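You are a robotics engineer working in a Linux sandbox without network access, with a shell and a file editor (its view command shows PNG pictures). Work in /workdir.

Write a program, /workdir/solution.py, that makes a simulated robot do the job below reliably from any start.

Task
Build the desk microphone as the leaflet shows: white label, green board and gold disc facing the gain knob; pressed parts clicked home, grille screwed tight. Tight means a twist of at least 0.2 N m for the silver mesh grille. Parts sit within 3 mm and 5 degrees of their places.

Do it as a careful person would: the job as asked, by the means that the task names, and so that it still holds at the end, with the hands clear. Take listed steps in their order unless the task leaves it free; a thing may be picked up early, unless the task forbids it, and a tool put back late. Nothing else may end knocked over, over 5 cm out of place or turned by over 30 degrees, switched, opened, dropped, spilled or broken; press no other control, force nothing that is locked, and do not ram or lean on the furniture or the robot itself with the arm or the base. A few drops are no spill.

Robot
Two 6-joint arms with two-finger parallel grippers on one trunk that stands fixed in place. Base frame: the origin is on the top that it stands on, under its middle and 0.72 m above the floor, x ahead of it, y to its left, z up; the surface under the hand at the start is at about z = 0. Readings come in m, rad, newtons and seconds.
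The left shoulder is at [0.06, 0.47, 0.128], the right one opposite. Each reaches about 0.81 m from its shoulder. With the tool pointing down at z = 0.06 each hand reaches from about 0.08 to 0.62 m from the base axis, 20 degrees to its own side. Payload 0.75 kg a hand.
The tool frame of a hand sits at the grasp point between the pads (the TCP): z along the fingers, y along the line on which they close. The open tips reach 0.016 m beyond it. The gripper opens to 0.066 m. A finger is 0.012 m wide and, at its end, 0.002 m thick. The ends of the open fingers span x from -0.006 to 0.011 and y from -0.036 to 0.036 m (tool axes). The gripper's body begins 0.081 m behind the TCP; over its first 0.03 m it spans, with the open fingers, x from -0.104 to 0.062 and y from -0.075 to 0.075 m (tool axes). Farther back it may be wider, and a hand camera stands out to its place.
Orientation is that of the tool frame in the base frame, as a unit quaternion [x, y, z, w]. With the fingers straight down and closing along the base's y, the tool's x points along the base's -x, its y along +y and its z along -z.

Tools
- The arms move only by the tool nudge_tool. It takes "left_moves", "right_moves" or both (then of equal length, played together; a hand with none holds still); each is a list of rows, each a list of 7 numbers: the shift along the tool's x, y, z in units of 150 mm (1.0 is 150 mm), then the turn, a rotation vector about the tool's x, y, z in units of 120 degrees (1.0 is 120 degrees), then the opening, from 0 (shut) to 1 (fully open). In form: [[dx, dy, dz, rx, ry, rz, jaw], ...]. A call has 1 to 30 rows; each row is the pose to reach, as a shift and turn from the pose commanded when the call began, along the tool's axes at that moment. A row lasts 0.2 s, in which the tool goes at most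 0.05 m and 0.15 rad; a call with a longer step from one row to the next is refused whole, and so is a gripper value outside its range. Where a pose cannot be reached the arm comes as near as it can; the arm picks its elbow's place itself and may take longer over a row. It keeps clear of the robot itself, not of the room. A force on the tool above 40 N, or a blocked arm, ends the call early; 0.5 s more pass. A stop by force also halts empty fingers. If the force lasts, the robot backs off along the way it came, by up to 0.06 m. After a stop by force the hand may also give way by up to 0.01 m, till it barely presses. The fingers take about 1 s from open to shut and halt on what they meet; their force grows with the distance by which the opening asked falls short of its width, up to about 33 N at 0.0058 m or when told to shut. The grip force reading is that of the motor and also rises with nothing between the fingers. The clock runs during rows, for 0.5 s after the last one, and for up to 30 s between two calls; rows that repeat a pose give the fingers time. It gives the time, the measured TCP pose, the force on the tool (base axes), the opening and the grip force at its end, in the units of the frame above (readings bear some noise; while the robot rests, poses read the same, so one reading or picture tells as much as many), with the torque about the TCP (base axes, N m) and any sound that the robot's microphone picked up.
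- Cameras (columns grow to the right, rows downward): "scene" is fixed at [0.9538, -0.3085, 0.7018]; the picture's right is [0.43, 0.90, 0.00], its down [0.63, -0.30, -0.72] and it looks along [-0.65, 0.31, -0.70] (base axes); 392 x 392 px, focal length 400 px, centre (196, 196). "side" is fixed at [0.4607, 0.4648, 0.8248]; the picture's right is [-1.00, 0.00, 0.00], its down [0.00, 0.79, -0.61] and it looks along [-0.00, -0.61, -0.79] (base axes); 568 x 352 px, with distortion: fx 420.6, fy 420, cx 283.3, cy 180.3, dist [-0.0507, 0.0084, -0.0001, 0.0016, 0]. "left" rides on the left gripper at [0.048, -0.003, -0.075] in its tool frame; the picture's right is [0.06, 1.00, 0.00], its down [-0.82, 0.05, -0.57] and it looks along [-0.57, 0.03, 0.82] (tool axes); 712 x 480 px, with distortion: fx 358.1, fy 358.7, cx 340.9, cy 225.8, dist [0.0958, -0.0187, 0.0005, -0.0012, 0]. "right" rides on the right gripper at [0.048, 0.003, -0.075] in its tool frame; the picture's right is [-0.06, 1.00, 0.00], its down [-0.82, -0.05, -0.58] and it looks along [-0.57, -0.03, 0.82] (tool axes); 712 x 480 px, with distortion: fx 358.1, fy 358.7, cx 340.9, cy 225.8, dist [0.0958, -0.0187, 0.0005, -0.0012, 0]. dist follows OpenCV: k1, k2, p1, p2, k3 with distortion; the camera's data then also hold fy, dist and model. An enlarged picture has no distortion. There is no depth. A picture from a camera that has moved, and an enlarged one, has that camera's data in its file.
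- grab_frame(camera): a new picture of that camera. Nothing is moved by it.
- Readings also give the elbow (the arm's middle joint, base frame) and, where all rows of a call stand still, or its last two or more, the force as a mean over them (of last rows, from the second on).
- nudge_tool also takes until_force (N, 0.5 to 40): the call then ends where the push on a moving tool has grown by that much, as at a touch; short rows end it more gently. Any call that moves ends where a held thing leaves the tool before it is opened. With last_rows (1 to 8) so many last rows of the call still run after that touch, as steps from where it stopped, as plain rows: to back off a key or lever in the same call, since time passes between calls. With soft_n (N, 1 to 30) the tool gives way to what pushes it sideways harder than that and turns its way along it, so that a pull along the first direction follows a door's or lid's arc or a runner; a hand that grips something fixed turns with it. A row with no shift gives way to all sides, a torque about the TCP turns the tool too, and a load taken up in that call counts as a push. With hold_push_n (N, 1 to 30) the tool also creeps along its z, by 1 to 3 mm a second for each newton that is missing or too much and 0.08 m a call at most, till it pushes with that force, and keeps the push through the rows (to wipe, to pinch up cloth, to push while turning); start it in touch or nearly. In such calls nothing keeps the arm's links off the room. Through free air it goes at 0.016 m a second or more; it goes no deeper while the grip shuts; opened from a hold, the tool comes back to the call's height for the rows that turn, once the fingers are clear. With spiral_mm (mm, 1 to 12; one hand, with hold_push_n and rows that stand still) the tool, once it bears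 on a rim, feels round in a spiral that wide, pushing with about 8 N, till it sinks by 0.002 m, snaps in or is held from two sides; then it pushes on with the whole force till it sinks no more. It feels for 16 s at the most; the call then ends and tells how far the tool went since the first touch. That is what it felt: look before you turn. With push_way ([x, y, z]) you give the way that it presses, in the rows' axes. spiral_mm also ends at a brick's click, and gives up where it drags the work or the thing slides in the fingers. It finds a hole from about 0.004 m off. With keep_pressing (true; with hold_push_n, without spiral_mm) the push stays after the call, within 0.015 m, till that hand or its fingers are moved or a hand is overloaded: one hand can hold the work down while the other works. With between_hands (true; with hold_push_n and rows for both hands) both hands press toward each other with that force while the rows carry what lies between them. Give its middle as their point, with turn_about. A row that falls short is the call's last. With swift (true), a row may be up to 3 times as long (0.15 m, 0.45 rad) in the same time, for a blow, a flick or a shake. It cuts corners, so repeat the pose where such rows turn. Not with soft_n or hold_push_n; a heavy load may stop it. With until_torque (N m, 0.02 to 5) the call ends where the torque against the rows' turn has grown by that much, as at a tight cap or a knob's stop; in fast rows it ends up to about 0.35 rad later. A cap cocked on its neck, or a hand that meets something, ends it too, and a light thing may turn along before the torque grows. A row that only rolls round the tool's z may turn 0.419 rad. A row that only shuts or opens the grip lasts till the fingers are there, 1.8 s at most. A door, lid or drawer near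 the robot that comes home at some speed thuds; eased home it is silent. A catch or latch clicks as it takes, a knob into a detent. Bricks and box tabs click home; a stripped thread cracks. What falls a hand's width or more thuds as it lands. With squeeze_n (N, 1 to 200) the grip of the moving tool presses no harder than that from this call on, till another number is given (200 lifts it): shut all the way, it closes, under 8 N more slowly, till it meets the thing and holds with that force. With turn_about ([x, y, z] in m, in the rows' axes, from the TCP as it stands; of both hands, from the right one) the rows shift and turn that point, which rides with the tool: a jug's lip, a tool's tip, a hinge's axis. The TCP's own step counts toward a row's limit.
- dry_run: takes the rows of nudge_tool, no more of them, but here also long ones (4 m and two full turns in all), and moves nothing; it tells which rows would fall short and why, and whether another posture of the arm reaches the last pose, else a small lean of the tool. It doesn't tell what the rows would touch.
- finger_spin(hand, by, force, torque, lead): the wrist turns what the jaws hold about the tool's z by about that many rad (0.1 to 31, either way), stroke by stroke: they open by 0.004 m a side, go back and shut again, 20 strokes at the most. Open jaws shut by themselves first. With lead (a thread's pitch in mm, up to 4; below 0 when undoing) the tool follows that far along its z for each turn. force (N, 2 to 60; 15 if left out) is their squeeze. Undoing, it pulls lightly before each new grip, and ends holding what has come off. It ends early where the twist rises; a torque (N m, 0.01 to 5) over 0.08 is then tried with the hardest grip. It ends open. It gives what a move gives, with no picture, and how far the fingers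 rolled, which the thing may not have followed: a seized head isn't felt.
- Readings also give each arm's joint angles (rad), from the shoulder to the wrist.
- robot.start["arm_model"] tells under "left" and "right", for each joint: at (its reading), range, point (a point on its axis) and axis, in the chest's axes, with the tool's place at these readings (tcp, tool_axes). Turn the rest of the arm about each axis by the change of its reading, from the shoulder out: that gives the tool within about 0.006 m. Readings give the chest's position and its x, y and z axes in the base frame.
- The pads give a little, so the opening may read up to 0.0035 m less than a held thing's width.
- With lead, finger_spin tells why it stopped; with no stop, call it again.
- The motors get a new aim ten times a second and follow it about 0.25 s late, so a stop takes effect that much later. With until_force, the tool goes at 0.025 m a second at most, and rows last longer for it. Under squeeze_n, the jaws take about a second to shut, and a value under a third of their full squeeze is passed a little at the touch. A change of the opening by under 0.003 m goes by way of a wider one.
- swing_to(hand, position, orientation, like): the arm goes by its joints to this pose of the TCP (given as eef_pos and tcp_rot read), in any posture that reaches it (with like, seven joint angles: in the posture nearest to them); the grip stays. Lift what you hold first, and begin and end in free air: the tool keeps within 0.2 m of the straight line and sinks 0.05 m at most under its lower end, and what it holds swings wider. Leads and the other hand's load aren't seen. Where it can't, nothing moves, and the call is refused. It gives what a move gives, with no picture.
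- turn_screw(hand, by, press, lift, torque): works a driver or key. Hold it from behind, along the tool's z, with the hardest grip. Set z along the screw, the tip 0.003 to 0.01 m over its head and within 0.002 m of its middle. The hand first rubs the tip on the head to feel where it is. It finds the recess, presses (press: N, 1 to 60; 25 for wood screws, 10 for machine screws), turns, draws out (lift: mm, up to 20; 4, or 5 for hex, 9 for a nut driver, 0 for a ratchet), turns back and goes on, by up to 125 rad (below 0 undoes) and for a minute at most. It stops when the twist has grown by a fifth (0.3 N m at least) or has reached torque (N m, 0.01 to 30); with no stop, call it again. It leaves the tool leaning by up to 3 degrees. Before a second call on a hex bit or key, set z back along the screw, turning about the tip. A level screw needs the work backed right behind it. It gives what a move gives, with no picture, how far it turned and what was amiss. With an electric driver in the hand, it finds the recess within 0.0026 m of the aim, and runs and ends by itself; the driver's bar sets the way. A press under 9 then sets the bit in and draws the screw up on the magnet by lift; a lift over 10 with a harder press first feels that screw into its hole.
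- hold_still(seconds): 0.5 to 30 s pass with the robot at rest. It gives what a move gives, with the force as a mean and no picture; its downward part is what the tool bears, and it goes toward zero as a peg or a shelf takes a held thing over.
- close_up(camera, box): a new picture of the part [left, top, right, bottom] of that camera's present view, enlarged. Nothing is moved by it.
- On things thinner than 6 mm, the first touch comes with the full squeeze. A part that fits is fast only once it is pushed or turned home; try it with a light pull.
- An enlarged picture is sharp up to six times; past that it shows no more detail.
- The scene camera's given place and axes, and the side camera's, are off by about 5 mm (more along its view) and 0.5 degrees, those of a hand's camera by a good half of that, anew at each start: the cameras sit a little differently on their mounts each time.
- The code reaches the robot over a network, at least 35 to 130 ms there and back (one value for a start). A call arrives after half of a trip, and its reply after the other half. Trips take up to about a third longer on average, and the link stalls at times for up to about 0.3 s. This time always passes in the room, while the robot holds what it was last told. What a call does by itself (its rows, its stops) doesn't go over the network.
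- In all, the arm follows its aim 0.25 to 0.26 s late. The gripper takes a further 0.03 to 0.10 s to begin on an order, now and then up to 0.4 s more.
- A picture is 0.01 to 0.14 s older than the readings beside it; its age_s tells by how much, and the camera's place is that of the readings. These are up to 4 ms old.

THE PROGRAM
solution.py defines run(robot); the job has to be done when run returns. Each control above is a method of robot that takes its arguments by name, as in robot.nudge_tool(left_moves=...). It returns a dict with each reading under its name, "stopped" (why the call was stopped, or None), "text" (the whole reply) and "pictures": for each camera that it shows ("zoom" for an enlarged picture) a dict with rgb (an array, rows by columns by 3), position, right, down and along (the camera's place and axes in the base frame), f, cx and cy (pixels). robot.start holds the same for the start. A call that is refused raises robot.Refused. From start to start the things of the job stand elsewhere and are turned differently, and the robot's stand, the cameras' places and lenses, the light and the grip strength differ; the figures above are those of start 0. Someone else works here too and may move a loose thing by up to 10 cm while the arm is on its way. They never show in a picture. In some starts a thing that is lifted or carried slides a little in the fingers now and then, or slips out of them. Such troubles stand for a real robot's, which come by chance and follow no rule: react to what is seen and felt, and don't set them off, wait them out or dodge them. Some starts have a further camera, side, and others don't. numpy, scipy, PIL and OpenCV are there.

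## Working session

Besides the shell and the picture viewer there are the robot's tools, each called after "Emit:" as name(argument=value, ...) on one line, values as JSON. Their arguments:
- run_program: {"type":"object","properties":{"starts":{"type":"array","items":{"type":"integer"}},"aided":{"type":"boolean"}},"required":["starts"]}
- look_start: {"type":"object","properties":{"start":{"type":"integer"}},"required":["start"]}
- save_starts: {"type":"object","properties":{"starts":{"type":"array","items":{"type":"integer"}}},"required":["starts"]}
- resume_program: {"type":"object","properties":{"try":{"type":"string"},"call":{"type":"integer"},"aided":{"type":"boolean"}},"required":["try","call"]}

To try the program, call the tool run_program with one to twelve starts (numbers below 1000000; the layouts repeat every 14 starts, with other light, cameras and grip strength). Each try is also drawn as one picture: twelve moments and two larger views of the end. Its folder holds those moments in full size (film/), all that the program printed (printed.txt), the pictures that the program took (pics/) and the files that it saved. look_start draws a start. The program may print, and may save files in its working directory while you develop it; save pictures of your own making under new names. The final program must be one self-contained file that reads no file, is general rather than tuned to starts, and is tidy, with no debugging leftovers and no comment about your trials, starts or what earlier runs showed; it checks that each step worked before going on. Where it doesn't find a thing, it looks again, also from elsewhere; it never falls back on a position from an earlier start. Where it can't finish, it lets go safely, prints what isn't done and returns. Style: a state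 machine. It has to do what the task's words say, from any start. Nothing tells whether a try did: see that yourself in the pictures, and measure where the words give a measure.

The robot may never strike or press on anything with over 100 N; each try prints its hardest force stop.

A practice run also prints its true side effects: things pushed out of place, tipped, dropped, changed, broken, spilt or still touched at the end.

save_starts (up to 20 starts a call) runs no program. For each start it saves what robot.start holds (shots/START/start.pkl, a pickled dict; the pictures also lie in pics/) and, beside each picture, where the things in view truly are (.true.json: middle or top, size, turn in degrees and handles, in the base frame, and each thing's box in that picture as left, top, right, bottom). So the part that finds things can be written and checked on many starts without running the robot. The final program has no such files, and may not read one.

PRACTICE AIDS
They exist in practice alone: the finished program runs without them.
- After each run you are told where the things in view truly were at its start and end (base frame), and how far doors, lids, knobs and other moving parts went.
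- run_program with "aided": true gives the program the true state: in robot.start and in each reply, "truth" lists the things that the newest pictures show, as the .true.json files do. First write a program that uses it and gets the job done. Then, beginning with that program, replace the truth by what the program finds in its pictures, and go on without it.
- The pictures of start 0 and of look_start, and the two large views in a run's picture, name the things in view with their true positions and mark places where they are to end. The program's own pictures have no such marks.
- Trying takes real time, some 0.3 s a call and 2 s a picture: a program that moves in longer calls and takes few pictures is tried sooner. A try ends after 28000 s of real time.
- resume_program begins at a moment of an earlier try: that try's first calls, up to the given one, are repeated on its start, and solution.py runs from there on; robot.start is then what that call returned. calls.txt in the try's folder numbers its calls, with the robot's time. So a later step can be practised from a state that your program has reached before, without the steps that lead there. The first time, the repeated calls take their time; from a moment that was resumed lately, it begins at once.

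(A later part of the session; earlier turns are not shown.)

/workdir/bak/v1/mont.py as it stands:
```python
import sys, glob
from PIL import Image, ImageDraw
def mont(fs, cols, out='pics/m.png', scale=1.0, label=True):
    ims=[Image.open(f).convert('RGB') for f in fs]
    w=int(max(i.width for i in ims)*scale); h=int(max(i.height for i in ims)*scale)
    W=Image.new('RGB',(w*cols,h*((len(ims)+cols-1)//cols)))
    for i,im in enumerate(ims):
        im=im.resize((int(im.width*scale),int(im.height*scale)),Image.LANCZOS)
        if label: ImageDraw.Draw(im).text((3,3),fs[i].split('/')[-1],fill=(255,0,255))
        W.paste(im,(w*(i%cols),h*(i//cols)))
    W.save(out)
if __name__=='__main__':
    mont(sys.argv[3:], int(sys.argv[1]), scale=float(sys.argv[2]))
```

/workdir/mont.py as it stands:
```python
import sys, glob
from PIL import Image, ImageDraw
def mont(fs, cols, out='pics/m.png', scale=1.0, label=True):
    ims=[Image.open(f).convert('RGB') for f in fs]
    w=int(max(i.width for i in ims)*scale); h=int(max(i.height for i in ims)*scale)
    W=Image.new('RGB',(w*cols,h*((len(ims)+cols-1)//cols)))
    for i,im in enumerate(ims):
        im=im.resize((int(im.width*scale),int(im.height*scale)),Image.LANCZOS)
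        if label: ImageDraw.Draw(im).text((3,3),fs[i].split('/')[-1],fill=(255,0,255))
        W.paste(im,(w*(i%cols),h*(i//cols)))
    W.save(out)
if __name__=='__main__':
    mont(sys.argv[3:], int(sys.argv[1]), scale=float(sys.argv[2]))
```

```bash
cd /workdir && cat vision.py
```

```text
import re
from typing import NamedTuple

import cv2
import numpy as np
from scipy.ndimage import distance_transform_edt, maximum_filter, uniform_filter1d
from scipy.spatial import ConvexHull
from scipy.spatial.transform import Rotation

MM = 0.001
DEG = np.pi / 180
UP = np.array([0.0, 0.0, 1.0])


# ---------------------------------------------------------------- rigid poses

def pose(position=(0, 0, 0), rotation=None):
    T = np.eye(4)
    T[:3, 3] = position
    if rotation is not None:
        T[:3, :3] = rotation
    return T


def turn(vector):
    return Rotation.from_rotvec(vector).as_matrix()


def turn_vector(R):
    return Rotation.from_matrix(R).as_rotvec()


def upright(position, yaw=0.0):
    return pose(position, turn(UP * yaw))


def inverse(T):
    return pose(-T[:3, :3].T @ T[:3, 3], T[:3, :3].T)


def carry(T, points):
    return np.asarray(points) @ T[:3, :3].T + T[:3, 3]


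def nudged(T, step):
    """T shifted by step[:3] and turned about its own origin by step[3:], both in base axes."""
    return pose(T[:3, 3] + step[:3], turn(step[3:]) @ T[:3, :3])


def step_between(A, B):
    """The step for which nudged(A, step) is B."""
    return np.r_[B[:3, 3] - A[:3, 3], turn_vector(B[:3, :3] @ A[:3, :3].T)]


def unit(v):
    return v / np.maximum(np.linalg.norm(v, axis=-1, keepdims=True), 1e-12)


def wrap(angle):
    return (angle + np.pi) % (2 * np.pi) - np.pi


def yaw_of(T):
    return np.arctan2(T[1, 0] - T[0, 1], T[0, 0] + T[1, 1])


def heading_of(vector):
    return np.arctan2(vector[1], vector[0])


def level(heading):
    return np.array([np.cos(heading), np.sin(heading), 0])


def lean_of(T):
    return np.arccos(np.clip(T[2, 2], -1, 1))


def doubt(shift, tilt, lever=(0, 0, 0)):
    """Covariance of a step: standard shifts, and standard turns about a pivot `lever` behind the origin."""
    A = np.eye(6)
    A[:3, 3:] = np.cross(np.eye(3), lever).T
    return A @ np.diag(np.r_[np.ones(3) * shift, np.ones(3) * tilt] ** 2) @ A.T


# ---------------------------------------------------------------- solids

class Lathe:
    """A surface of revolution. The (radius, height) profile, in mm, has the material on its left."""

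    def __init__(self, colour, profile, place=None, smooth=False, arc=np.pi):
        self.colour, self.smooth, self.arc = colour, smooth, arc
        self.place = np.eye(4) if place is None else place
        self.profile = np.array(profile, float) * MM
        run = unit(np.diff(self.profile, axis=0))
        self.normals = np.c_[run[:, 1], -run[:, 0]]

    def cast(self, eye, rays):
        """How far along each ray the surface is first met."""
        o, d = carry(inverse(self.place), eye), rays @ self.place[:3, :3]
        first = np.full(len(d), np.inf)
        with np.errstate(all="ignore"):
            for (r0, z0), (r1, z1) in zip(self.profile[:-1], self.profile[1:]):
                if abs(z1 - z0) < 1e-7:
                    t = (z0 - o[2]) / d[:, 2]
                    r = np.hypot(o[0] + t * d[:, 0], o[1] + t * d[:, 1])
                    first = np.where((t > 0) & (t < first) & ((r - r0) * (r - r1) <= 0), t, first)
                    continue
                slope = (r1 - r0) / (z1 - z0)
                r, dr = r0 + slope * (o[2] - z0), slope * d[:, 2]
                a = d[:, 0] ** 2 + d[:, 1] ** 2 - dr ** 2
                b = o[0] * d[:, 0] + o[1] * d[:, 1] - r * dr
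                root = np.sqrt(b * b - a * (o[0] ** 2 + o[1] ** 2 - r * r))
                for t in ((-b - root) / a, (-b + root) / a):
                    z = o[2] + t * d[:, 2]
                    met = (t > 0) & (t < first) & ((z - z0) * (z - z1) <= 0)
                    if self.arc < np.pi:
                        met &= abs(np.arctan2(o[0] + t * d[:, 0], -o[1] - t * d[:, 1])) < self.arc
                    first = np.where(met, t, first)
        return first

    def edges(self, eye, spacing):
        """Rows of point, tangent, outward direction and weight along the rims and outlines."""
        o, rows = carry(inverse(self.place), eye), []
        closed = np.allclose(self.profile[0], self.profile[-1])
        last = len(self.normals) - 1

        def add(angle, r, z, tangent, normal, weight):
            out = np.c_[np.sin(angle), -np.cos(angle), 0 * angle]
            if tangent is None:
                along = np.cross(UP, out)
            else:
                along = out * tangent[0] + UP * tangent[1]
            rows.append(np.c_[out * np.c_[r] + UP * np.c_[z], along, out * normal[0] + UP * normal[1], weight + 0 * angle])

        for i, (r, z) in enumerate(self.profile[:-1] if closed else self.profile):
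            if r < 1e-6:
                continue
            sides = self.normals[[i - 1 if i or closed else 0, min(i, last)]]
            count = int(2 * self.arc * r / spacing) + 6
            angle = ((np.arange(count) + 0.5) / count * 2 - 1) * self.arc
            reach = o[0] * np.sin(angle) - o[1] * np.cos(angle) - r
            faces = sum((n[0] * reach + n[1] * (o[2] - z) > 0).astype(int) for n in sides)
            add(angle, r, z, None, unit(sides.sum(0)), np.array([0, 1, 0 if self.smooth else 0.6])[faces])
        for p, q, n in zip(self.profile[:-1], self.profile[1:], self.normals):
            if n[0] < 1e-3:
                continue
            count = int(np.linalg.norm(q - p) / spacing + 0.5)
            r, z = (p + np.c_[(np.arange(count) + 0.5) / max(count, 1)] * (q - p)).T
            cosine = (n[0] * p[0] + n[1] * (p[1] - o[2])) / (n[0] * max(np.hypot(o[0], o[1]), 1e-9))
            for side in (-1, 1):
                if self.arc < np.pi:
                    add(np.full(count, side * self.arc), r, z, unit(q - p), n, 1.0)
                else:
                    angle = np.arctan2(o[0], -o[1]) + side * np.arccos(np.clip(cosine, -1, 1))
                    add(np.full(count, angle), r, z, unit(q - p), n, float(abs(cosine) < 1))
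        return moved_edges(self.place, np.concatenate(rows))

    def corners(self):
        angle = np.arange(12) * np.pi / 6
        return carry(self.place, [(r * np.sin(a), r * np.cos(a), z) for r, z in self.profile for a in angle])


class Block:
    """A convex solid with flat faces, given by its corners in mm."""

    def __init__(self, colour, corners):
        self.colour = colour
        self.points = np.array(corners, float) * MM
        hull = ConvexHull(self.points)
        self.planes = np.unique(hull.equations.round(7), axis=0)
        self.creases = []
        for i, (face, beside) in enumerate(zip(hull.simplices, hull.neighbors)):
            for k, j in enumerate(beside):
                if i < j and hull.equations[i, :3] @ hull.equations[j, :3] < 0.995:
                    self.creases.append((*sorted(np.delete(face, k)), hull.equations[i], hull.equations[j]))
        self.creases.sort(key=lambda crease: crease[:2])

    def cast(self, eye, rays):
        gap, rate = self.planes @ np.r_[eye, 1], rays @ self.planes[:, :3].T
        t = -gap / np.where(abs(rate) < 1e-12, 1e-12, rate)
        enter = np.where(rate <= -1e-12, t, 0).max(1)
        leave = np.where(rate > -1e-12, t, np.inf).min(1)
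        return np.where(enter < leave, enter, np.inf)

    def edges(self, eye, spacing):
        rows = []
        for i, j, a, b in self.creases:
            p, q = self.points[i], self.points[j]
            count = int(np.linalg.norm(q - p) / spacing + 0.5)
            faces = int(a @ np.r_[eye, 1] > 0) + int(b @ np.r_[eye, 1] > 0)
            rest = np.r_[unit(q - p), unit(a[:3] + b[:3]), (0, 1, 0.6)[faces]]
            rows.append(np.c_[p + np.c_[(np.arange(count) + 0.5) / max(count, 1)] * (q - p), np.tile(rest, (count, 1))])
        return np.concatenate(rows)

    def corners(self):
        return self.points


def moved_edges(T, rows):
    R = T[:3, :3]
    return np.c_[carry(T, rows[:, :3]), rows[:, 3:6] @ R.T, rows[:, 6:9] @ R.T, rows[:, 9]]


def box(colour, xs, ys, zs):
    return Block(colour, [(x, y, z) for x in xs for y in ys for z in zs])


def peg(colour, half, foot, top, chamfer):
    levels = ((half, foot), (half, top - chamfer), (half - chamfer, top))
    return Block(colour, [(x * h, y * h, z) for h, z in levels for x in (-1, 1) for y in (-1, 1)])


def rod(colour, radius, foot, top, place=None):
    return Lathe(colour, [(0, foot), (radius, foot), (radius, top), (0, top)], place)


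def sleeve(colour, inner, outer, foot, top):
    return Lathe(colour, [(inner, foot), (outer, foot), (outer, top), (inner, top), (inner, foot)])


def placed(solids, T):
    """A body: a list of (solid, pose) pairs."""
    return [(solid, T) for solid in solids]


def shifted(body, T):
    return [(solid, T @ at) for solid, at in body]


def cast(body, eye, rays):
    """For each ray, how far it goes before it meets the body, and the number of the solid that it meets."""
    if not body:
        return np.full(len(rays), np.inf), np.zeros(len(rays), int)
    each = np.array([solid.cast(carry(inverse(at), eye), rays @ at[:3, :3]) for solid, at in body])
    return each.min(0), each.argmin(0)


def corners(body):
    return np.concatenate([carry(at, solid.corners()) for solid, at in body])


# ---------------------------------------------------------------- pictures

class Picture:
    """An undistorted picture with its camera; `screen` is whatever may hide things in it."""

    def __init__(self, rgb, camera, f, centre, screen=()):
        self.rgb, self.camera, self.f, self.centre = rgb, camera, f, np.array(centre, float)
        self.eye, self.screen = camera[:3, 3], list(screen)
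        self.size = np.array(rgb.shape[1::-1])
        self.smooth = cv2.GaussianBlur(rgb.astype(np.float32), (0, 0), 0.8)
        self.slopes = [cv2.Sobel(self.smooth, cv2.CV_32F, *order, scale=1 / 8) for order in ((1, 0), (0, 1))]

    def reduced(self, factor):
        size = np.maximum((self.size / factor).round().astype(int), 8)
        scale = size[0] / self.size[0]
        rgb = cv2.warpAffine(cv2.GaussianBlur(self.rgb, (0, 0), 0.4 * factor),
                             np.array([[scale, 0, 0], [0, scale, 0]]), tuple(int(v) for v in size))
        return Picture(rgb, self.camera, self.f * scale, self.centre * scale, self.screen)

    def project(self, points):
        local = carry(inverse(self.camera), points)
        return self.centre + self.f * local[..., :2] / np.maximum(local[..., 2:], 1e-3)

    def rays(self, pixels):
        return np.c_[(pixels - self.centre) / self.f, np.ones(len(pixels))] @ self.camera[:3, :3].T

    def holds(self, pixels, border=3):
        return ((pixels > border) & (pixels < self.size - 1 - border)).all(-1)

    def pixel_rates(self, points, origin):
        """How the pixels of points change with a step of their body about its origin."""
        local = carry(inverse(self.camera), points)
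        axes = self.camera[:3, :3].T
        rate = self.f / local[:, 2, None, None] * (axes[:2] - local[:, :2, None] / local[:, 2, None, None] * axes[2])
        return np.concatenate([rate, np.cross((points - origin)[:, None], rate)], 2)


def sample(image, pixels):
    return cv2.remap(image, pixels.astype(np.float32), None, cv2.INTER_LINEAR, borderMode=cv2.BORDER_CONSTANT)


class Outline:
    """The edges that a body at pose T shows in a picture, as points with normals."""

    def __init__(self, picture, body, T, spacing=5.0, border=3):
        self.picture = picture
        body = shifted(body, T)
        distance = np.linalg.norm(corners(body) - picture.eye, axis=1).mean()
        rows = np.concatenate([moved_edges(at, solid.edges(carry(inverse(at), picture.eye), spacing * distance / picture.f))
                               for solid, at in body])
        shown = (rows[:, 9] > 0) & picture.holds(picture.project(rows[:, :3]), border)
        probe = rows[shown, :3] + 0.2 * MM * rows[shown, 6:9]
        shown[shown] = cast(body + picture.screen, picture.eye, probe - picture.eye)[0] > 1
        self.shown, rows = shown, rows[shown]
        self.points, self.pixels = rows[:, :3], picture.project(rows[:, :3])
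        self.rates = picture.pixel_rates(self.points, T[:3, 3])
        along = np.einsum("nij,nj->ni", self.rates[:, :, :3], rows[:, 3:6])
        self.weights = rows[:, 9] * np.minimum(np.linalg.norm(along, axis=1) * distance / picture.f + 0.2, 1)
        self.tangents = unit(along)
        self.normals = self.tangents[:, ::-1] * (-1, 1)
        self.jacobian = np.einsum("ni,nij->nj", self.normals, self.rates)

    def candidates(self, reach, keep=6):
        """Offsets and strengths (0 to 1) of the picture's edges along each normal."""
        offsets = np.arange(-reach - 1, reach + 1.1, 0.5)
        line = self.pixels[:, None] + offsets[:, None] * self.normals[:, None]
        gx, gy = (sum(sample(slope, line + k * self.tangents[:, None]) for k in (-1.5, 0, 1.5)) / 3
                  for slope in self.picture.slopes)
        across, along = (np.sqrt(((gx * v[:, 0, None, None] + gy * v[:, 1, None, None]) ** 2).mean(2))
                         for v in (self.normals, self.tangents))
        contrast = np.maximum(across - 1.5 * along - 0.4 * uniform_filter1d(across, 21, axis=1) - 0.3, 0)
        before, here, after = across[:, :-2], across[:, 1:-1], across[:, 2:]
        strength = np.where((here > before) & (here >= after), (contrast / (contrast + 3.0))[:, 1:-1], 0)
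        places = offsets[1:-1] + 0.25 * (before - after) / np.minimum(before - 2 * here + after, -1e-6)
        best = np.argsort(-strength, axis=1)[:, :keep]
        strength = np.take_along_axis(strength, best, 1)
        return np.where(strength > 0, np.take_along_axis(places, best, 1), 1e3), strength


class Fit:
    """A fitted pose with its covariance, the share of the model's edges that were found, and their number."""

    def __init__(self, T, cov, support=0.0, count=0):
        self.T, self.cov, self.support, self.count = T, cov, support, count


def refine(pictures, body, T, prior, cov, scatter=None, rounds=3):
    """Pulls the body's edges onto the pictures' edges, from T and from starts scattered about it."""
    stiffness, rng = np.linalg.inv(cov), np.random.default_rng(0)
    fit = Fit(T, cov)
    for _ in range(rounds):
        outlines = [o for o in (Outline(p, body, fit.T) for p in pictures) if len(o.points)]
        if sum(len(o.points) for o in outlines) < 12:
            return Fit(T, cov)
        J = np.concatenate([o.jacobian for o in outlines])
        weights = np.concatenate([o.weights for o in outlines])
        spread = 0.5 if scatter is None else np.percentile(np.sqrt(np.einsum("ni,ij,nj->n", J, scatter, J)), 80)
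        places, strengths = map(np.concatenate, zip(*(o.candidates(int(min(3 * spread + 3, 30))) for o in outlines)))
        off, trust = step_between(prior, fit.T), min(1.0, 120 / weights.sum())

        def match(steps, width):
            miss = places - (steps @ J.T)[:, :, None]
            pull = strengths * np.exp(-0.5 * (miss / width) ** 2)
            best = pull.argmax(2)[:, :, None]
            return np.take_along_axis(pull, best, 2)[:, :, 0] * weights, np.take_along_axis(miss, best, 2)[:, :, 0]

        def merit(steps, width):
            return match(steps, width)[0].sum(1) * trust - 0.5 * np.einsum("ki,ij,kj->k", steps + off, stiffness, steps + off)

        steps = np.zeros((1, 6))
        widths = [1.5, 1.0, 0.8]
        if scatter is not None:
            width = max(1.5, spread / 2)
            steps = np.r_[steps, rng.multivariate_normal(np.zeros(6), scatter, 400, method="eigh")]
            steps = steps[np.argsort(-merit(steps, width))[:16]]
            widths = list(np.geomspace(width, 0.8, 8))
        for width in widths:
            pull, miss = match(steps, width)
            pull *= trust / width ** 2
            H = np.einsum("kn,ni,nj->kij", pull, J, J, optimize=True) + stiffness
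            steps = steps + np.linalg.solve(H, ((pull * miss) @ J - (steps + off) @ stiffness)[:, :, None])[:, :, 0]
        best = merit(steps, 1.0).argmax()
        support = match(steps[best:best + 1], 1.0)[0].sum() / weights.sum()
        fit = Fit(nudged(fit.T, steps[best]), np.linalg.inv(H[best]), support, len(J))
        scatter = None
    return fit


def best_shifts(picture, outline, reach, count):
    """The shifts in the picture at which the outline finds most edges of its own direction."""
    gx, gy = picture.slopes
    maps, pad = [], reach + 40
    for angle in np.arange(8) * np.pi / 8:
        c, s = np.float32(np.cos(angle)), np.float32(np.sin(angle))
        contrast = np.maximum(np.sqrt(((c * gx + s * gy) ** 2).mean(2)) - np.sqrt(((c * gy - s * gx) ** 2).mean(2)), 0)
        strength = cv2.GaussianBlur(cv2.dilate(contrast / (contrast + 5), np.ones((3, 3))), (0, 0), 0.8)
        maps.append(np.pad(strength - 0.5 * cv2.blur(strength, (15, 15)), pad, constant_values=0.05))
    bins = np.round(np.arctan2(outline.normals[:, 1], outline.normals[:, 0]) * 8 / np.pi).astype(int) % 8
    score = np.zeros((2 * reach + 1, 2 * reach + 1))
    for (u, v), k, weight in zip(outline.pixels.round().astype(int) + pad, bins, outline.weights):
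        score += weight * maps[k][v - reach:v + reach + 1, u - reach:u + reach + 1]
    rows, columns = np.nonzero(score == maximum_filter(score, 7))
    order = np.argsort(-score[rows, columns])[:count]
    return np.c_[columns[order], rows[order]] - reach


def locate(picture, body, T, cov, tries=4):
    """Finds the body in the picture, given a guess T of covariance cov."""
    outline = Outline(picture, body, T)
    if len(outline.points) < 12:
        return Fit(T, cov)
    rate = outline.rates.mean(0)
    common = rate @ cov @ rate.T
    spread = np.sqrt(np.linalg.eigvalsh(common)[-1])
    if spread < 3:
        return refine([picture], body, T, T, cov, cov)
    extent = np.ptp(outline.pixels, axis=0).max()
    factor = np.clip(min(spread / 5, extent / 70), 1, 4)
    small = picture.reduced(factor) if factor > 1.2 else picture
    factor = picture.f / small.f
    gain = cov @ rate.T @ np.linalg.inv(common + np.eye(2) * (1.5 * factor) ** 2)
    rest = cov - gain @ rate @ cov
    shifts = best_shifts(small, Outline(small, body, T, 3.0, -10), int(min(3.5 * spread / factor + 2, 150)), tries)
    fits = [refine([small], body, nudged(T, gain @ shift * factor), T, cov, rest, 2) for shift in shifts]
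    stiffness = np.linalg.inv(cov)

    def worth(fit):
        off = step_between(T, fit.T)
        return fit.support * min(1.0, 0.5 + fit.count / max(f.count + 1 for f in fits)) - 0.002 * off @ stiffness @ off

    best = max(fits, key=worth)
    return refine([picture], body, best.T, T, cov, 4 * best.cov)
```

```bash
cd /workdir && cat t26.py t28.py t30.py; python3 mont.py 3 0.62 runs/034_start15/o/0232_119_refit_held.jpg runs/034_start15/o/0234_121_refit_held.jpg runs/034_start15/o/0242_127_refit_held.jpg runs/034_start15/o/0244_130_refit_held.jpg runs/034_start15/o/0250_134_sight_on_stand.jpg runs/034_start15/o/0250_135_sight_on_stand.jpg
```

```text
import sys,glob,pickle,devrun
last=None
for f in sorted(glob.glob('runs/%s/st/*.pkl'%sys.argv[1])):
    j,s,g=pickle.load(open(f,'rb')); t=g['truth']
    row=[(t[n]['centre'][:2],t[n]['yaw']) for n in ('microphone desk stand','microphone kit board')]
    if row!=last: print(f[-8:-4],s,j.todo[:1],row)
    last=row
import sys,glob,pickle,devrun
from job import *
def clear(arm,q,lf):
    L=upright([*lf['centre'][:2],0],lf['yaw']*DEG); sk=carry(inverse(L),arm.skeleton(q)); out=[]
    for a,b in zip(sk[:2],sk[1:3]):
        P=np.linspace(a,b,80); E=np.c_[np.clip(P[:,0],-.21,.21),np.full(80,.045),np.full(80,.265)]
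        d=np.linalg.norm(P-E,axis=1); k=d.argmin(); out.append((d.min()*1e3*np.sign(P[k,2]-.265),float(k/79)))
    return out
if __name__=='__main__':
  for run in sys.argv[1:]:
    rows=[]
    for f in sorted(glob.glob('runs/%s/st/*.pkl'%run)):
        j,s,g=pickle.load(open(f,'rb'))
        if j.arm and int(f[-8:-4])<420 and j.todo and clear(j.arm,j.arm.q,g["truth"]["leaflet"])[0][0]>-60:
            c=clear(j.arm,j.arm.q,g['truth']['leaflet']); rows.append((round(c[0][0]),round(c[0][1],2),round(c[1][0]),j.todo[0],s,j.arm.side[0],f[-8:-4],round(np.degrees(j.arm.q[1]))))
    print(run,sorted(rows)[:4], 'fore',min(r[2] for r in rows))
import json,glob,pickle
from job import *
from dev import NAMES
class R: pass
def world(s):
    r=R(); r.start=pickle.load(open('shots/%d/start.pkl'%s,'rb')); b=Bench(Rig(r)); T={}
    for f in glob.glob('shots/%d/pics/*.true.json'%s):
        for t in json.load(open(f))['things']: T[t['name']]=t
    b.places={k:upright([*T[n]['centre'][:2],T[n]['foot_top_z'][k=='board']],T[n]['yaw']*DEG) for k,n in NAMES.items() if n in T and (k in KIT or k=='board')}
    b.board=b.places.pop('board'); return b,T
if __name__=='__main__':
  from t28 import clear
  for s in (0,2,4,5,8,11,12,17,21,15,6,10,13,23):
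    b,T=world(s); busy=None; row=[]
    for k in STEPS:
        if k not in b.places: row.append(k[:2]+' unseen'); b.seats[k]=KIT[k].seat; continue
        try: arm,grip=b.plan_grip(k,busy)
        except Setback as e: row.append(k+' FAIL'); b.seats[k]=KIT[k].seat; del b.places[k]; continue
        G=b.places.pop(k)@grip; ov=b.plan_overlook(arm,k,inverse(grip)); busy=arm
        goal=b.places['stand']@KIT[k].seat; goal=spun(goal,yaw_of(inverse(goal)@ov@inverse(grip)))@grip
        cl=[clear(arm,arm.posture(X)[0],T['leaflet'])[0][0] for X in (G,goal)]; cl=min(99,*[c if c>-60 else 99 for c in cl])
        b.seats[k]=KIT[k].seat; row.append('%s %s%2.0f c%2.0f'%(k[:2],arm.side[0],np.degrees(np.arccos(-G[2,2])),cl))
        if k=='grille':
            axis=b.places['stand']@KIT[k].seat; a,g,h=b.plan_strokes(axis); q,r=a.posture(axis@g); row.append('SCREW %s%.0f r%.3f c%.0f'%(a.side[0],np.degrees(np.arccos(-g[2,2])),r,clear(a,q,T['leaflet'])[0][0]))
    print('%2d'%s,' | '.join(row))
```

View /workdir/pics/m.png

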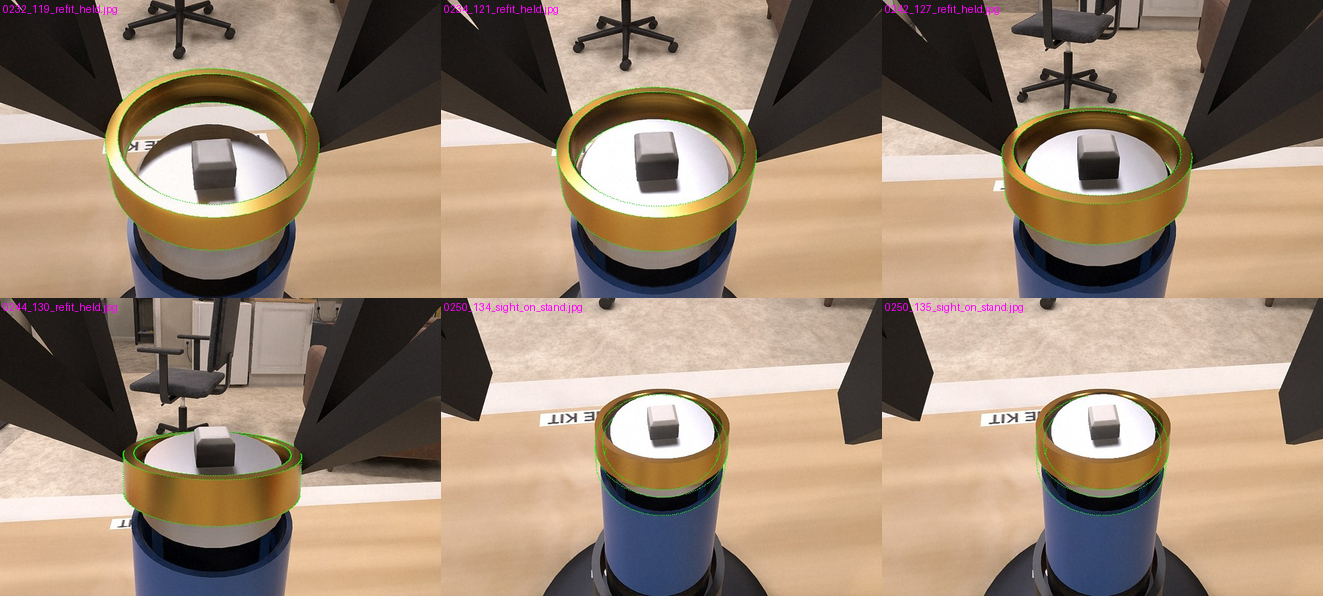

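```bash
cd /workdir && for d in runs/030_* runs/034_*; do echo "== $d"; grep -h "SLID\|SETBACK\|leant\|left the tool" $d/log.txt | cut -c1-110 | uniq -c | head -8; done; cat stats.py; python3 stats.py runs/034_*/log.txt runs/030_start{16,18,22,25}/log.txt
```

```text
== runs/030_start16
== runs/030_start18
== runs/030_start20
      1   SETBACK the body tube isn't where it was
      1       SAID 334 the left upper arm leant on something, up to 5 N
      1       SAID 336 the left upper arm leant on something, up to 5 N
      1       SAID 379 stopped in row 26 (left hand): the held thing left the tool; the commanded pose is now the meas
      1   SETBACK the fingers have missed the mesh grille
      1   SETBACK the mesh grille isn't home
      1   SLID grille 0.3 -> -2.2 lean 1.4
      1       SAID 494 stopped in row 23 (left hand): the held thing left the tool; the commanded pose is now the meas
== runs/030_start22
== runs/030_start24
      1   SLID tube -0.6 -> 30.5 lean 0.1
      1   SETBACK the body tube has slid in the fingers
      1   SLID tube -1.6 -> 4.7 lean 4.9
      1   SLID ring -0.3 -> 4.6 lean 3.1
      1   SLID grille -1.0 -> 2.2 lean 1.6
      9   SETBACK the mesh grille doesn't get tight
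== runs/030_start25
      1   SETBACK the camera has lost the trim ring
      1   SETBACK the trim ring has shifted
== runs/034_start12
      1   SLID chassis -2.4 -> -0.2 lean 1.5
      1   SLID tube -0.7 -> 22.1 lean 1.0
      1   SETBACK the body tube has slid in the fingers
== runs/034_start15
      1   SLID mount 0.2 -> 4.9 lean 1.1
      1   SETBACK the chassis isn't in the fingers
      1       SAID 117 stopped in row 1 (left hand): the held thing left the tool; the commanded pose is now the measu
      1       SAID 214 the left upper arm leant on something, up to 5 N
      1       SAID 216 the left upper arm leant on something, up to 11 N
      1       SAID 217 the left upper arm leant on something, up to 18 N
      1       SAID 218 the left upper arm leant on something, up to 18 N
      1       SAID 220 the left upper arm leant on something, up to 20 N
== runs/034_start17
== runs/034_start20
      1   SETBACK the camera has lost the shock mount
      1   SETBACK the shock mount has shifted
== runs/034_start21
      1   SETBACK the camera has lost the gain knob
      1   SETBACK the gain knob isn't where it was
== runs/034_start23
== runs/034_start24
== runs/034_start5
import sys,re,collections,numpy as np
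D=collections.defaultdict(list)
for f in sys.argv[1:]:
    part=state=None; last=None
    for l in open(f):
        m=re.match(r"\d+ t\d+ STATE (\w+) \[(.*)\]",l)
        if m: state,part=m.group(1),m.group(2).strip("'"); continue
        m=re.match(r"\s+(\d+) (\w+) s([\d.]+) n(\d+)",l)
        if m:
            who=m.group(2)
            if who=='discover': who+='_'+state[:4]
            if who=='sight_on_stand': who='sos2' if last==(m.group(1),'sos1') or last==(m.group(1),'sos2') else 'sos1'
            if who=='refit_held' and last==(m.group(1),who): D[part,who][-1]=max(D[part,who][-1],float(m.group(3)))
            else: D[part,who].append(float(m.group(3)))
            last=(m.group(1),who)
parts='knob mount chassis tube ring capsule grille foam'.split()
for who in sorted({k[1] for k in D}):
    print('%-14s'%who,' | '.join('%-14s'%('%.2f %.2f n%d'%(min(D[p,who]),np.median(D[p,who]),len(D[p,who])) if D[p,who] else '') for p in parts))
calibrate                     |                |                |                |                |                |                |               
discover_appr  0.00 0.53 n15  | 0.01 0.69 n15  | 0.54 0.61 n13  | 0.72 0.75 n13  | 0.02 0.61 n15  | 0.70 0.75 n12  | 0.48 0.58 n12  | 0.78 0.81 n12 
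discover_carr  0.58 0.80 n12  | 0.66 0.76 n12  | 0.55 0.62 n12  | 0.54 0.62 n12  | 0.49 0.56 n12  | 0.49 0.57 n12  | 0.36 0.48 n12  | 0.54 0.59 n12 
discover_choo                 |                |                |                |                |                |                |               
discover_insp  0.59 0.75 n12  | 0.68 0.72 n12  | 0.59 0.65 n12  | 0.52 0.61 n12  | 0.52 0.59 n12  | 0.47 0.54 n12  | 0.53 0.64 n24  | 0.57 0.63 n12 
discover_scre                 |                |                |                |                |                | 0.57 0.59 n12  |               
find_slid                     |                |                | 0.21 0.73 n8   |                |                |                |               
follow_up      0.00 0.50 n37  | 0.01 0.68 n37  | 0.47 0.61 n39  | 0.64 0.71 n39  | 0.01 0.62 n37  | 0.66 0.70 n36  | 0.49 0.56 n72  | 0.64 0.72 n36 
identify       0.01 0.55 n120 |                | 0.51 0.51 n1   |                |                |                |                |               
measure        0.57 0.66 n83  | 0.69 0.77 n74  | 0.67 0.77 n76  | 0.43 0.61 n112 | 0.42 0.51 n82  | 0.33 0.54 n80  | 0.16 0.63 n119 | 0.42 0.61 n97 
refit_held     0.49 0.59 n107 | 0.59 0.66 n98  | 0.46 0.60 n100 | 0.26 0.67 n137 | 0.60 0.70 n106 | 0.59 0.71 n104 | 0.47 0.57 n143 | 0.61 0.71 n121
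sos1           0.58 0.71 n12  | 0.73 0.78 n12  | 0.63 0.66 n12  | 0.54 0.60 n12  | 0.46 0.56 n12  | 0.38 0.58 n12  | 0.58 0.68 n24  | 0.58 0.65 n12 
sos2           0.51 0.57 n12  | 0.63 0.69 n12  | 0.47 0.59 n12  | 0.65 0.70 n12  | 0.31 0.67 n13  | 0.76 0.78 n12  | 0.59 0.66 n24  | 0.77 0.81 n12 
```

```bash
cd /workdir && for d in runs/030_start{16,18,22,25} runs/034_*; do echo "== $d"; awk '/STATE enter \[.ring/,/STATE release \[.ring/' $d/log.txt | grep "REL" | cut -c6-80 | tr '\n' '|'; echo; done; python3 t26.py 034_start12;  python3 t26.py 034_start5; python3 t28.py 034_start15 034_start12 034_start5 034_start17
```

```text
== runs/030_start16
 0.3 -0.2 9.4 -1.0 -3.4 0.0 c0 F [-8. 12. -4.] w 0.0477 true z 8 xy [-1.  1| 0.1 -0.2 0.7 -0.2 -1.6 0.0 c0 F [-7. 12. -1.] w 0.0477 true z -0 xy [-1.  | -0.1 -0.2 0.3 -0.2 -0.6 0.0 c0 F [ 4. -6. 12.] w 0.0474 true z -0 xy [-1. |
== runs/030_start18
 -0.5 -0.0 15.3 0.3 -0.3 0.0 c0 F [0. 0. 4.] w 0.0476 true z 15 xy [0. 0.] | -0.2 0.9 11.6 0.8 0.0 -0.0 c0 F [-0.  1.  2.] w 0.0476 true z 11 xy [1. 1.| -0.5 0.8 1.1 1.9 0.3 -0.0 c0 F [-1. -1.  2.] w 0.0476 true z -0 xy [0. 0.]| -0.4 -0.1 0.2 0.1 -0.0 0.0 c0 F [ 3.  5. 11.] w 0.0475 true z -0 xy [ 1. -|
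== runs/030_start22
 -0.4 0.6 17.1 -0.0 0.1 0.0 c0 F [-4.  7.  1.] w 0.0476 true z 17 xy [-1.  | 1.1 -0.5 10.2 -0.1 -1.3 0.0 c0 F [-2.  5. -2.] w 0.0476 true z 10 xy [1. 0| 0.9 -0.6 2.7 -0.2 -1.8 0.0 c0 F [ 1. -1.  4.] w 0.0476 true z 2 xy [-0.  0| 0.3 -0.4 0.1 -0.2 -0.1 0.0 c0 F [ 5. -9. 10.] w 0.0476 true z -0 xy [-0.  |
== runs/030_start25
 0.4 -0.6 16.2 -0.4 -0.3 0.0 c0 F [-2.  4.  2.] w 0.0473 true z 16 xy [ 1. | 0.9 -0.2 11.1 -0.0 -0.8 0.0 c0 F [ 1. -2.  3.] w 0.0473 true z 11 xy [1. 0| 0.8 -0.3 0.7 -0.4 -1.6 0.0 c0 F [-4.  9. -2.] w 0.0473 true z -0 xy [1. 0.| 0.5 -0.3 0.1 -0.4 -0.3 0.0 c0 F [ 4. -9. 12.] w 0.0473 true z -0 xy [0. 0.|
== runs/034_start12
 -0.4 0.1 10.2 -0.2 -1.2 0.0 c0 F [-7. 11. -4.] w 0.048 true z 9 xy [-1. -1| 0.0 0.2 0.5 -0.3 -1.2 0.0 c0 F [-7. 11. -2.] w 0.048 true z -0 xy [-1.  1.| -0.5 0.3 0.1 -0.1 0.1 0.0 c0 F [ 5. -9. 12.] w 0.048 true z -0 xy [-1. -0.|
== runs/034_start15
 -0.4 -0.5 16.5 3.2 -0.5 0.0 c0 F [ 2. -0.  6.] w 0.048 true z 14 xy [-0. -| -0.1 0.5 25.5 3.2 -0.4 0.0 c1 F [ 1. -1. -2.] w 0.048 true z 23 xy [0. 0.]| -0.1 -0.4 22.5 -0.3 0.2 0.0 c1 F [-2.  1. -1.] w 0.048 true z 22 xy [ 1. -| -0.1 -0.2 14.8 6.5 -0.2 0.0 c1 F [-4.  4.  0.] w 0.048 true z 11 xy [-0. -| 0.2 0.7 10.3 12.3 -1.2 0.0 c1 F [ 2. -2.  3.] w 0.0478 true z 3 xy [ 1. -1|
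== runs/034_start17
 -0.4 0.7 14.0 -0.7 -0.4 0.0 c0 F [ 1. -3.  3.] w 0.0475 true z 14 xy [0. 0| 0.3 0.1 3.9 -0.1 0.1 0.0 c0 F [-5. 10. -5.] w 0.0475 true z 4 xy [ 1. -1.]| 0.5 0.1 0.1 -0.2 0.2 0.0 c0 F [-8. 12. -4.] w 0.0475 true z -0 xy [ 1. -1.| 0.5 0.1 -0.0 -0.0 0.2 0.0 c0 F [-4.  7.  3.] w 0.0475 true z -0 xy [ 1. -1|
== runs/034_start20
 0.7 0.1 17.0 -0.4 0.8 0.0 c0 F [-4. -8.  2.] w 0.0478 true z 16 xy [1. 1.]| -1.1 -0.5 11.6 -0.8 2.2 0.0 c0 F [2. 3. 4.] w 0.0476 true z 10 xy [0. 0.] | -0.6 -0.5 1.4 -0.8 2.5 0.0 c0 F [-2. -6.  0.] w 0.0478 true z -0 xy [1. 1.| -0.1 -0.3 0.3 -0.3 0.4 0.0 c0 F [ 1.  3. 10.] w 0.0476 true z -0 xy [0. 0.|
== runs/034_start21
 0.5 -0.0 14.4 -0.3 0.1 0.0 c0 F [-0. -1.  4.] w 0.0479 true z 14 xy [0. 0.| -0.1 0.3 2.1 0.3 0.4 -0.0 c0 F [ 6. -7.  2.] w 0.0479 true z 2 xy [-1.  1.| 0.9 -0.4 3.3 0.2 -0.1 0.0 c0 F [-2.  5. -6.] w 0.0479 true z 3 xy [ 1. -1.| 0.7 -0.5 0.3 0.0 -0.2 0.0 c0 F [-3.  6. -1.] w 0.0479 true z -0 xy [ 1. -1| 0.7 -0.6 0.1 -0.4 -0.0 0.0 c0 F [-2.  2.  7.] w 0.0475 true z -0 xy [ 1. -|
== runs/034_start23
 -0.6 -0.1 16.7 -0.4 0.6 0.0 c0 F [-0.  1.  3.] w 0.0478 true z 16 xy [0. 0| -1.6 -0.3 11.4 -0.1 0.4 0.0 c0 F [3. 6. 4.] w 0.0478 true z 11 xy [0. 0.] | -1.4 -0.2 0.9 -0.5 1.2 0.0 c0 F [-2. -4.  0.] w 0.0478 true z -0 xy [0. 0.| -0.6 0.2 0.4 -0.1 0.3 0.0 c0 F [ 2.  4. 12.] w 0.0477 true z -0 xy [1. 1.]|
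== runs/034_start24
 -0.1 0.4 15.2 -0.3 0.5 0.0 c0 F [-1. -1.  3.] w 0.0474 true z 15 xy [1. 1.| -0.5 0.1 7.3 0.4 -0.7 0.0 c0 F [2. 1. 2.] w 0.0474 true z 6 xy [1. 1.] til| -0.3 0.3 2.5 0.3 -0.2 0.0 c0 F [-3. -6.  2.] w 0.0474 true z 2 xy [1. 1.] | -1.2 -0.3 0.4 -0.2 0.8 0.0 c0 F [-3. -5.  1.] w 0.0474 true z -0 xy [0. 0.|
== runs/034_start5
 -1.0 0.4 17.1 0.6 -0.3 0.0 c0 F [-2.  3.  4.] w 0.0477 true z 17 xy [-1.  | 0.7 -0.3 11.6 -0.5 -1.8 0.0 c0 F [-2.  3. -1.] w 0.0477 true z 11 xy [1. 0| 0.8 -0.1 0.8 -0.7 -1.2 0.0 c0 F [-6. 10. -1.] w 0.0477 true z -0 xy [1. 0.| 0.2 0.2 0.3 -0.2 -0.0 0.0 c0 F [ 4. -8. 11.] w 0.0477 true z -0 xy [1. 1.]|
0025 choose ['knob'] [([0.369, -0.064], 134.0), ([0.398, -0.036], 134.0)]
0061 press ['knob'] [([0.369, -0.063], 134.0), ([0.398, -0.036], 134.0)]
0066 inspect ['knob'] [([0.369, -0.064], 134.0), ([0.398, -0.036], 134.0)]
0105 press ['mount'] [([0.369, -0.063], 134.0), ([0.398, -0.036], 134.0)]
0112 inspect ['mount'] [([0.369, -0.064], 134.0), ([0.398, -0.036], 134.0)]
0171 choose ['tube'] [([0.369, -0.063], 134.0), ([0.398, -0.036], 134.0)]
0278 inspect ['capsule'] [([0.369, -0.064], 134.0), ([0.398, -0.036], 134.0)]
0373 inspect ['grille'] [([0.369, -0.068], 130.0), ([0.398, -0.036], 134.0)]
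0024 choose ['knob'] [([0.352, -0.055], 134.0), ([0.381, -0.027], 134.0)]
0104 inspect ['mount'] [([0.352, -0.056], 134.0), ([0.381, -0.027], 134.0)]
0330 inspect ['grille'] [([0.351, -0.056], 134.0), ([0.381, -0.027], 134.0)]
0388 inspect ['grille'] [([0.351, -0.059], 131.0), ([0.38, -0.027], 134.0)]
034_start15 [(2, 0.71, 91, 'ring', 'carry', 'l', '0222', 40), (25, 0.72, 87, 'foam', 'carry', 'l', '0418', 34), (31, 0.68, 101, 'ring', 'grasp', 'l', '0211', 30), (38, 0.73, 83, 'chassis', 'carry', 'l', '0146', 33)] fore -480
034_start12 [(-7, 0.7, 94, 'knob', 'press', 'r', '0061', 40), (-3, 0.7, 93, 'knob', 'align', 'r', '0047', 39), (1, 0.7, 93, 'knob', 'inspect', 'r', '0066', 38), (16, 0.7, 92, 'mount', 'choose', 'r', '0069', 35)] fore -322
034_start5 [(5, 0.72, 86, 'knob', 'press', 'r', '0048', 39), (9, 0.72, 86, 'knob', 'align', 'r', '0046', 38), (11, 0.72, 86, 'knob', 'inspect', 'r', '0055', 37), (21, 0.72, 86, 'knob', 'carry', 'r', '0041', 35)] fore -517
034_start17 [(10, 0.75, 79, 'knob', 'press', 'r', '0060', 40), (15, 0.73, 80, 'knob', 'align', 'r', '0046', 38), (19, 0.75, 81, 'knob', 'inspect', 'r', '0067', 37), (27, 0.75, 81, 'knob', 'carry', 'r', '0040', 36)] fore -516
```

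```bash
cd /workdir && for s in 12 5 21; do awk '/STATE regrasp/,/STATE inspect/' runs/034_start$s/log.txt | grep -v "rows [23] " | cut -c1-215 | tail -22; echo; done
```

```text
   #351 rows 30 [367.1 -61.  190.8] q [ 53.8  31.7  51.   -1.7  95.8 123.9] F [-2.2, -3.9, 4.0] M [0.18, 0.13, 0.07] w45.6 g [0.369, -0.066, 0.189] 85.0 0 s 132.0 0
351 t502 STATE stroke ['grille'] right
351 t502 STATE regrasp ['grille'] right
   #354 rows 18 [364.3 -54.9 195.9] q [54.3 31.6 50.2 -1.5 95.3 -6.5] F [10.2, 11.8, 4.6] M [-0.17, 0.18, -0.02] w65.9 g [0.369, -0.067, 0.189] 85.0 0 s 132.0 0
   #355 rows 18 [363.2 -56.2 196.8] q [  54.3   31.5   50.2   -1.5   95.8 -116.1] F [1.4, 3.7, 2.3] M [0.04, 0.06, -0.01] w65.9 g [0.369, -0.067, 0.189] 85.0 0 s 132.0 0
356 t514 STATE stroke ['grille'] right
   #357 rows 30 [367.1 -58.1 195.9] q [54.  31.3 50.7 -1.8 95.2  3.7] F [3.3, 1.8, 6.9] M [-0.12, 0.01, 0.02] w46.0 g [0.369, -0.067, 0.188] -33.0 0 s 132.0 0
357 t521 STATE stroke ['grille'] right
   #358 rows 30 [367.1 -61.3 194.8] q [ 53.8  31.1  51.2  -1.9  95.5 123.7] F [-2.6, -6.8, 5.8] M [-0.14, -0.03, 0.07] w46.0 g [0.369, -0.066, 0.188] -153.0 0 s 132.0 0
358 t528 STATE stroke ['grille'] right
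358 t528 STATE regrasp ['grille'] right
   #361 rows 19 [362.2 -55.3 191.7] q [ 54.5  31.7  50.8  -1.5  95.4 -13.9] F [-4.0, -6.2, -2.5] M [0.04, -0.07, -0.03] w65.9 g [0.369, -0.066, 0.188] -153.0 0 s 132.0 0
   #362 rows 17 [362.5 -55.1 191.2] q [  54.5   31.8   50.8   -1.6   95.3 -115.9] F [4.4, 6.8, 3.0] M [-0.1, -0.06, -0.04] w65.9 g [0.369, -0.066, 0.188] -153.0 0 s 132.0 0
363 t540 STATE stroke ['grille'] right
   #364 rows 30 [367.2 -57.7 190.3] q [53.9 31.8 50.8 -1.6 95.1  3.1] F [1.4, -2.1, -0.7] M [0.38, 0.18, 0.14] w45.6 g [0.369, -0.067, 0.188] 88.0 0 s 131.0 0
364 t547 STATE stroke ['grille'] right
      SAID 365 stopped in row 7 (right hand): the torque grew by the amount asked; the commanded pose is now the measured one
   #365 rows 30 [368.1 -59.6 190.2] q [53.8 31.8 50.9 -1.7 95.3 25. ] F [-2.3, -3.7, 0.2] M [0.21, -0.1, -0.09] w45.6 g [0.369, -0.068, 0.188] 67.0 0 s 130.0 0
365 t550 STATE tighten ['grille'] right
   #372 rows 6 [363.4 -55.1 191.8] q [54.4 31.7 50.7 -1.6 95.2  3.3] F [5.8, 8.5, 3.3] M [-0.12, 0.15, -0.01] w65.9 g [0.369, -0.068, 0.188] 66.0 0 s 130.0 0
   #373 rows 7 [340.  -86.8 188.1] q [54.5 21.9 67.4 -1.5 88.6  3. ] F [8.2, 10.6, 4.3] M [-0.14, 0.14, 0.0] w65.9 g [0.369, -0.068, 0.188] 66.0 0 s 130.0 0
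373 t560 STATE inspect ['grille'] right

   #363 rows 30 [347.7 -54.4 188.5] q [ 55.4  30.8  53.   -0.3  95.5 120.3] F [-8.8, -15.1, -2.5] M [0.3, -0.48, 0.06] w45.9 g [0.352, -0.059, 0.189] 87.0 0 s 132.0 0
363 t520 STATE stroke ['grille'] right
363 t520 STATE regrasp ['grille'] right
   #366 rows 18 [344.9 -49.2 197. ] q [ 55.9  30.4  52.   -0.1  95.4 -10.3] F [2.9, 3.1, -1.3] M [-0.12, -0.03, 0.0] w65.7 g [0.351, -0.059, 0.189] 87.0 0 s 132.0 0
   #367 rows 18 [344.7 -49.3 197.5] q [  56.    30.3   52.    -0.2   95.4 -119.3] F [3.0, 4.1, 2.2] M [0.07, 0.03, 0.03] w65.7 g [0.351, -0.059, 0.189] 87.0 0 s 132.0 0
368 t532 STATE stroke ['grille'] right
   #369 rows 30 [346.5 -52.4 195.4] q [55.6 30.3 52.5 -0.2 95.5  0.9] F [-2.3, -5.8, 2.6] M [0.2, 0.03, 0.03] w45.6 g [0.351, -0.059, 0.188] -29.0 0 s 132.0 0
369 t539 STATE stroke ['grille'] right
   #370 rows 30 [347.  -52.5 195. ] q [ 55.6  30.3  52.5  -0.2  95.4 119.8] F [-1.8, -3.4, 4.3] M [0.18, -0.13, 0.03] w45.3 g [0.352, -0.059, 0.188] -147.0 0 s 132.0 0
370 t545 STATE stroke ['grille'] right
370 t545 STATE regrasp ['grille'] right
   #373 rows 19 [344.6 -51.1 189.6] q [ 55.8  30.3  53.5  -0.1  94.7 -17.7] F [-2.5, -3.6, -1.7] M [0.21, -0.15, -0.01] w66.0 g [0.352, -0.059, 0.188] -147.0 0 s 132.0 0
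   #374 rows 17 [344.5 -50.9 191.3] q [  55.9   30.3   53.2   -0.1   94.9 -119.7] F [3.5, 6.4, 3.5] M [-0.19, 0.16, 0.0] w66.0 g [0.352, -0.059, 0.188] -147.0 0 s 132.0 0
375 t558 STATE stroke ['grille'] right
   #376 rows 30 [347.3 -51.  191.1] q [55.6 30.9 52.3 -0.1 95.4  0.4] F [-3.6, -8.9, -0.9] M [0.45, 0.14, 0.1] w45.6 g [0.351, -0.059, 0.188] 92.0 0 s 132.0 0
376 t565 STATE stroke ['grille'] right
      SAID 377 stopped in row 9 (right hand): the torque grew by the amount asked; the commanded pose is now the measured one
   #377 rows 30 [347.9 -51.6 190.9] q [55.5 31.  52.1  0.  95.6 30.8] F [0.4, 1.1, 0.4] M [0.27, -0.06, -0.12] w45.6 g [0.351, -0.058, 0.188] 62.0 0 s 131.0 0
377 t568 STATE tighten ['grille'] right
   #387 rows 8 [344.9 -49.4 194.7] q [56.  30.4 52.4 -0.2 95.1 -0.4] F [3.7, 6.4, 2.2] M [-0.07, -0.02, 0.0] w66.0 g [0.351, -0.059, 0.188] 57.0 0 s 131.0 0
   #388 rows 7 [321.8 -83.  191.7] q [56.  20.4 69.  -0.2 88.7 -0.3] F [-0.1, 0.2, 0.9] M [-0.16, 0.18, -0.03] w66.0 g [0.351, -0.059, 0.188] 57.0 0 s 131.0 0
388 t583 STATE inspect ['grille'] right

   #366 rows 30 [373.9 -70.9 190.1] q [ 52.5  32.6  49.5  -1.8  98.3 117.6] F [-4.8, -8.9, 0.5] M [0.3, -0.56, 0.1] w45.7 g [0.372, -0.07, 0.189] 86.0 0 s 134.0 0
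366 t507 STATE stroke ['grille'] right
366 t507 STATE regrasp ['grille'] right
   #369 rows 19 [371.  -67.2 191.7] q [ 52.9  32.7  49.   -1.6  98.4 -20.1] F [5.0, 7.2, 3.8] M [-0.11, 0.19, 0.02] w65.9 g [0.372, -0.07, 0.189] 86.0 0 s 134.0 0
   #370 rows 17 [371.6 -67.8 191.3] q [  52.9   32.7   49.1   -1.8   98.3 -122.1] F [2.1, 4.5, 2.7] M [0.04, -0.05, -0.03] w65.9 g [0.372, -0.07, 0.189] 86.0 0 s 134.0 0
371 t520 STATE stroke ['grille'] right
   #372 rows 30 [373.9 -68.8 190.2] q [52.6 32.8 49.3 -1.7 98.  -2.6] F [5.0, 5.2, 5.1] M [-0.11, -0.26, 0.04] w45.7 g [0.372, -0.07, 0.188] -33.0 0 s 134.0 0
372 t526 STATE stroke ['grille'] right
   #373 rows 30 [373.7 -71.1 189.9] q [ 52.5  32.6  49.6  -1.8  98.2 117.2] F [-5.4, -7.7, -0.3] M [0.33, -0.48, 0.06] w45.7 g [0.372, -0.07, 0.188] -152.0 0 s 134.0 0
373 t533 STATE stroke ['grille'] right
373 t533 STATE regrasp ['grille'] right
   #376 rows 19 [370.2 -66.1 190.1] q [ 53.   33.   48.8  -1.4  98.5 -20.3] F [-2.1, -2.4, -1.1] M [-0.04, -0.08, -0.03] w65.9 g [0.372, -0.07, 0.188] -152.0 0 s 134.0 0
   #377 rows 17 [370.4 -66.6 189.6] q [  53.    33.    48.9   -1.6   98.5 -122.2] F [4.1, 4.9, 2.2] M [0.0, 0.1, 0.06] w65.9 g [0.372, -0.07, 0.188] -152.0 0 s 134.0 0
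378 t545 STATE stroke ['grille'] right
   #379 rows 30 [373.7 -68.5 187.5] q [52.6 33.  49.3 -1.6 98.1 -3.4] F [5.0, 5.6, 4.6] M [0.0, -0.14, 0.15] w45.4 g [0.372, -0.07, 0.188] 89.0 0 s 134.0 0
379 t552 STATE stroke ['grille'] right
      SAID 380 stopped in row 6 (right hand): the torque grew by the amount asked; the commanded pose is now the measured one
   #380 rows 30 [374.  -68.8 187.5] q [52.6 33.  49.4 -1.6 98.  15.6] F [6.2, 8.7, 5.3] M [-0.14, 0.39, -0.08] w45.4 g [0.372, -0.07, 0.188] 70.0 0 s 134.0 0
380 t555 STATE tighten ['grille'] right
   #387 rows 6 [372.1 -68.9 190.1] q [52.8 32.8 49.1 -1.6 98.5 -2.9] F [-0.9, -2.0, -1.3] M [0.18, -0.03, 0.02] w65.9 g [0.372, -0.07, 0.188] 69.0 0 s 133.0 0
   #388 rows 7 [ 349.7 -101.8  188.3] q [52.5 22.5 66.4 -1.6 91.6 -3.4] F [-1.3, -1.9, -1.4] M [0.24, -0.03, -0.01] w65.9 g [0.372, -0.07, 0.188] 69.0 0 s 133.0 0
388 t566 STATE inspect ['grille'] right
```

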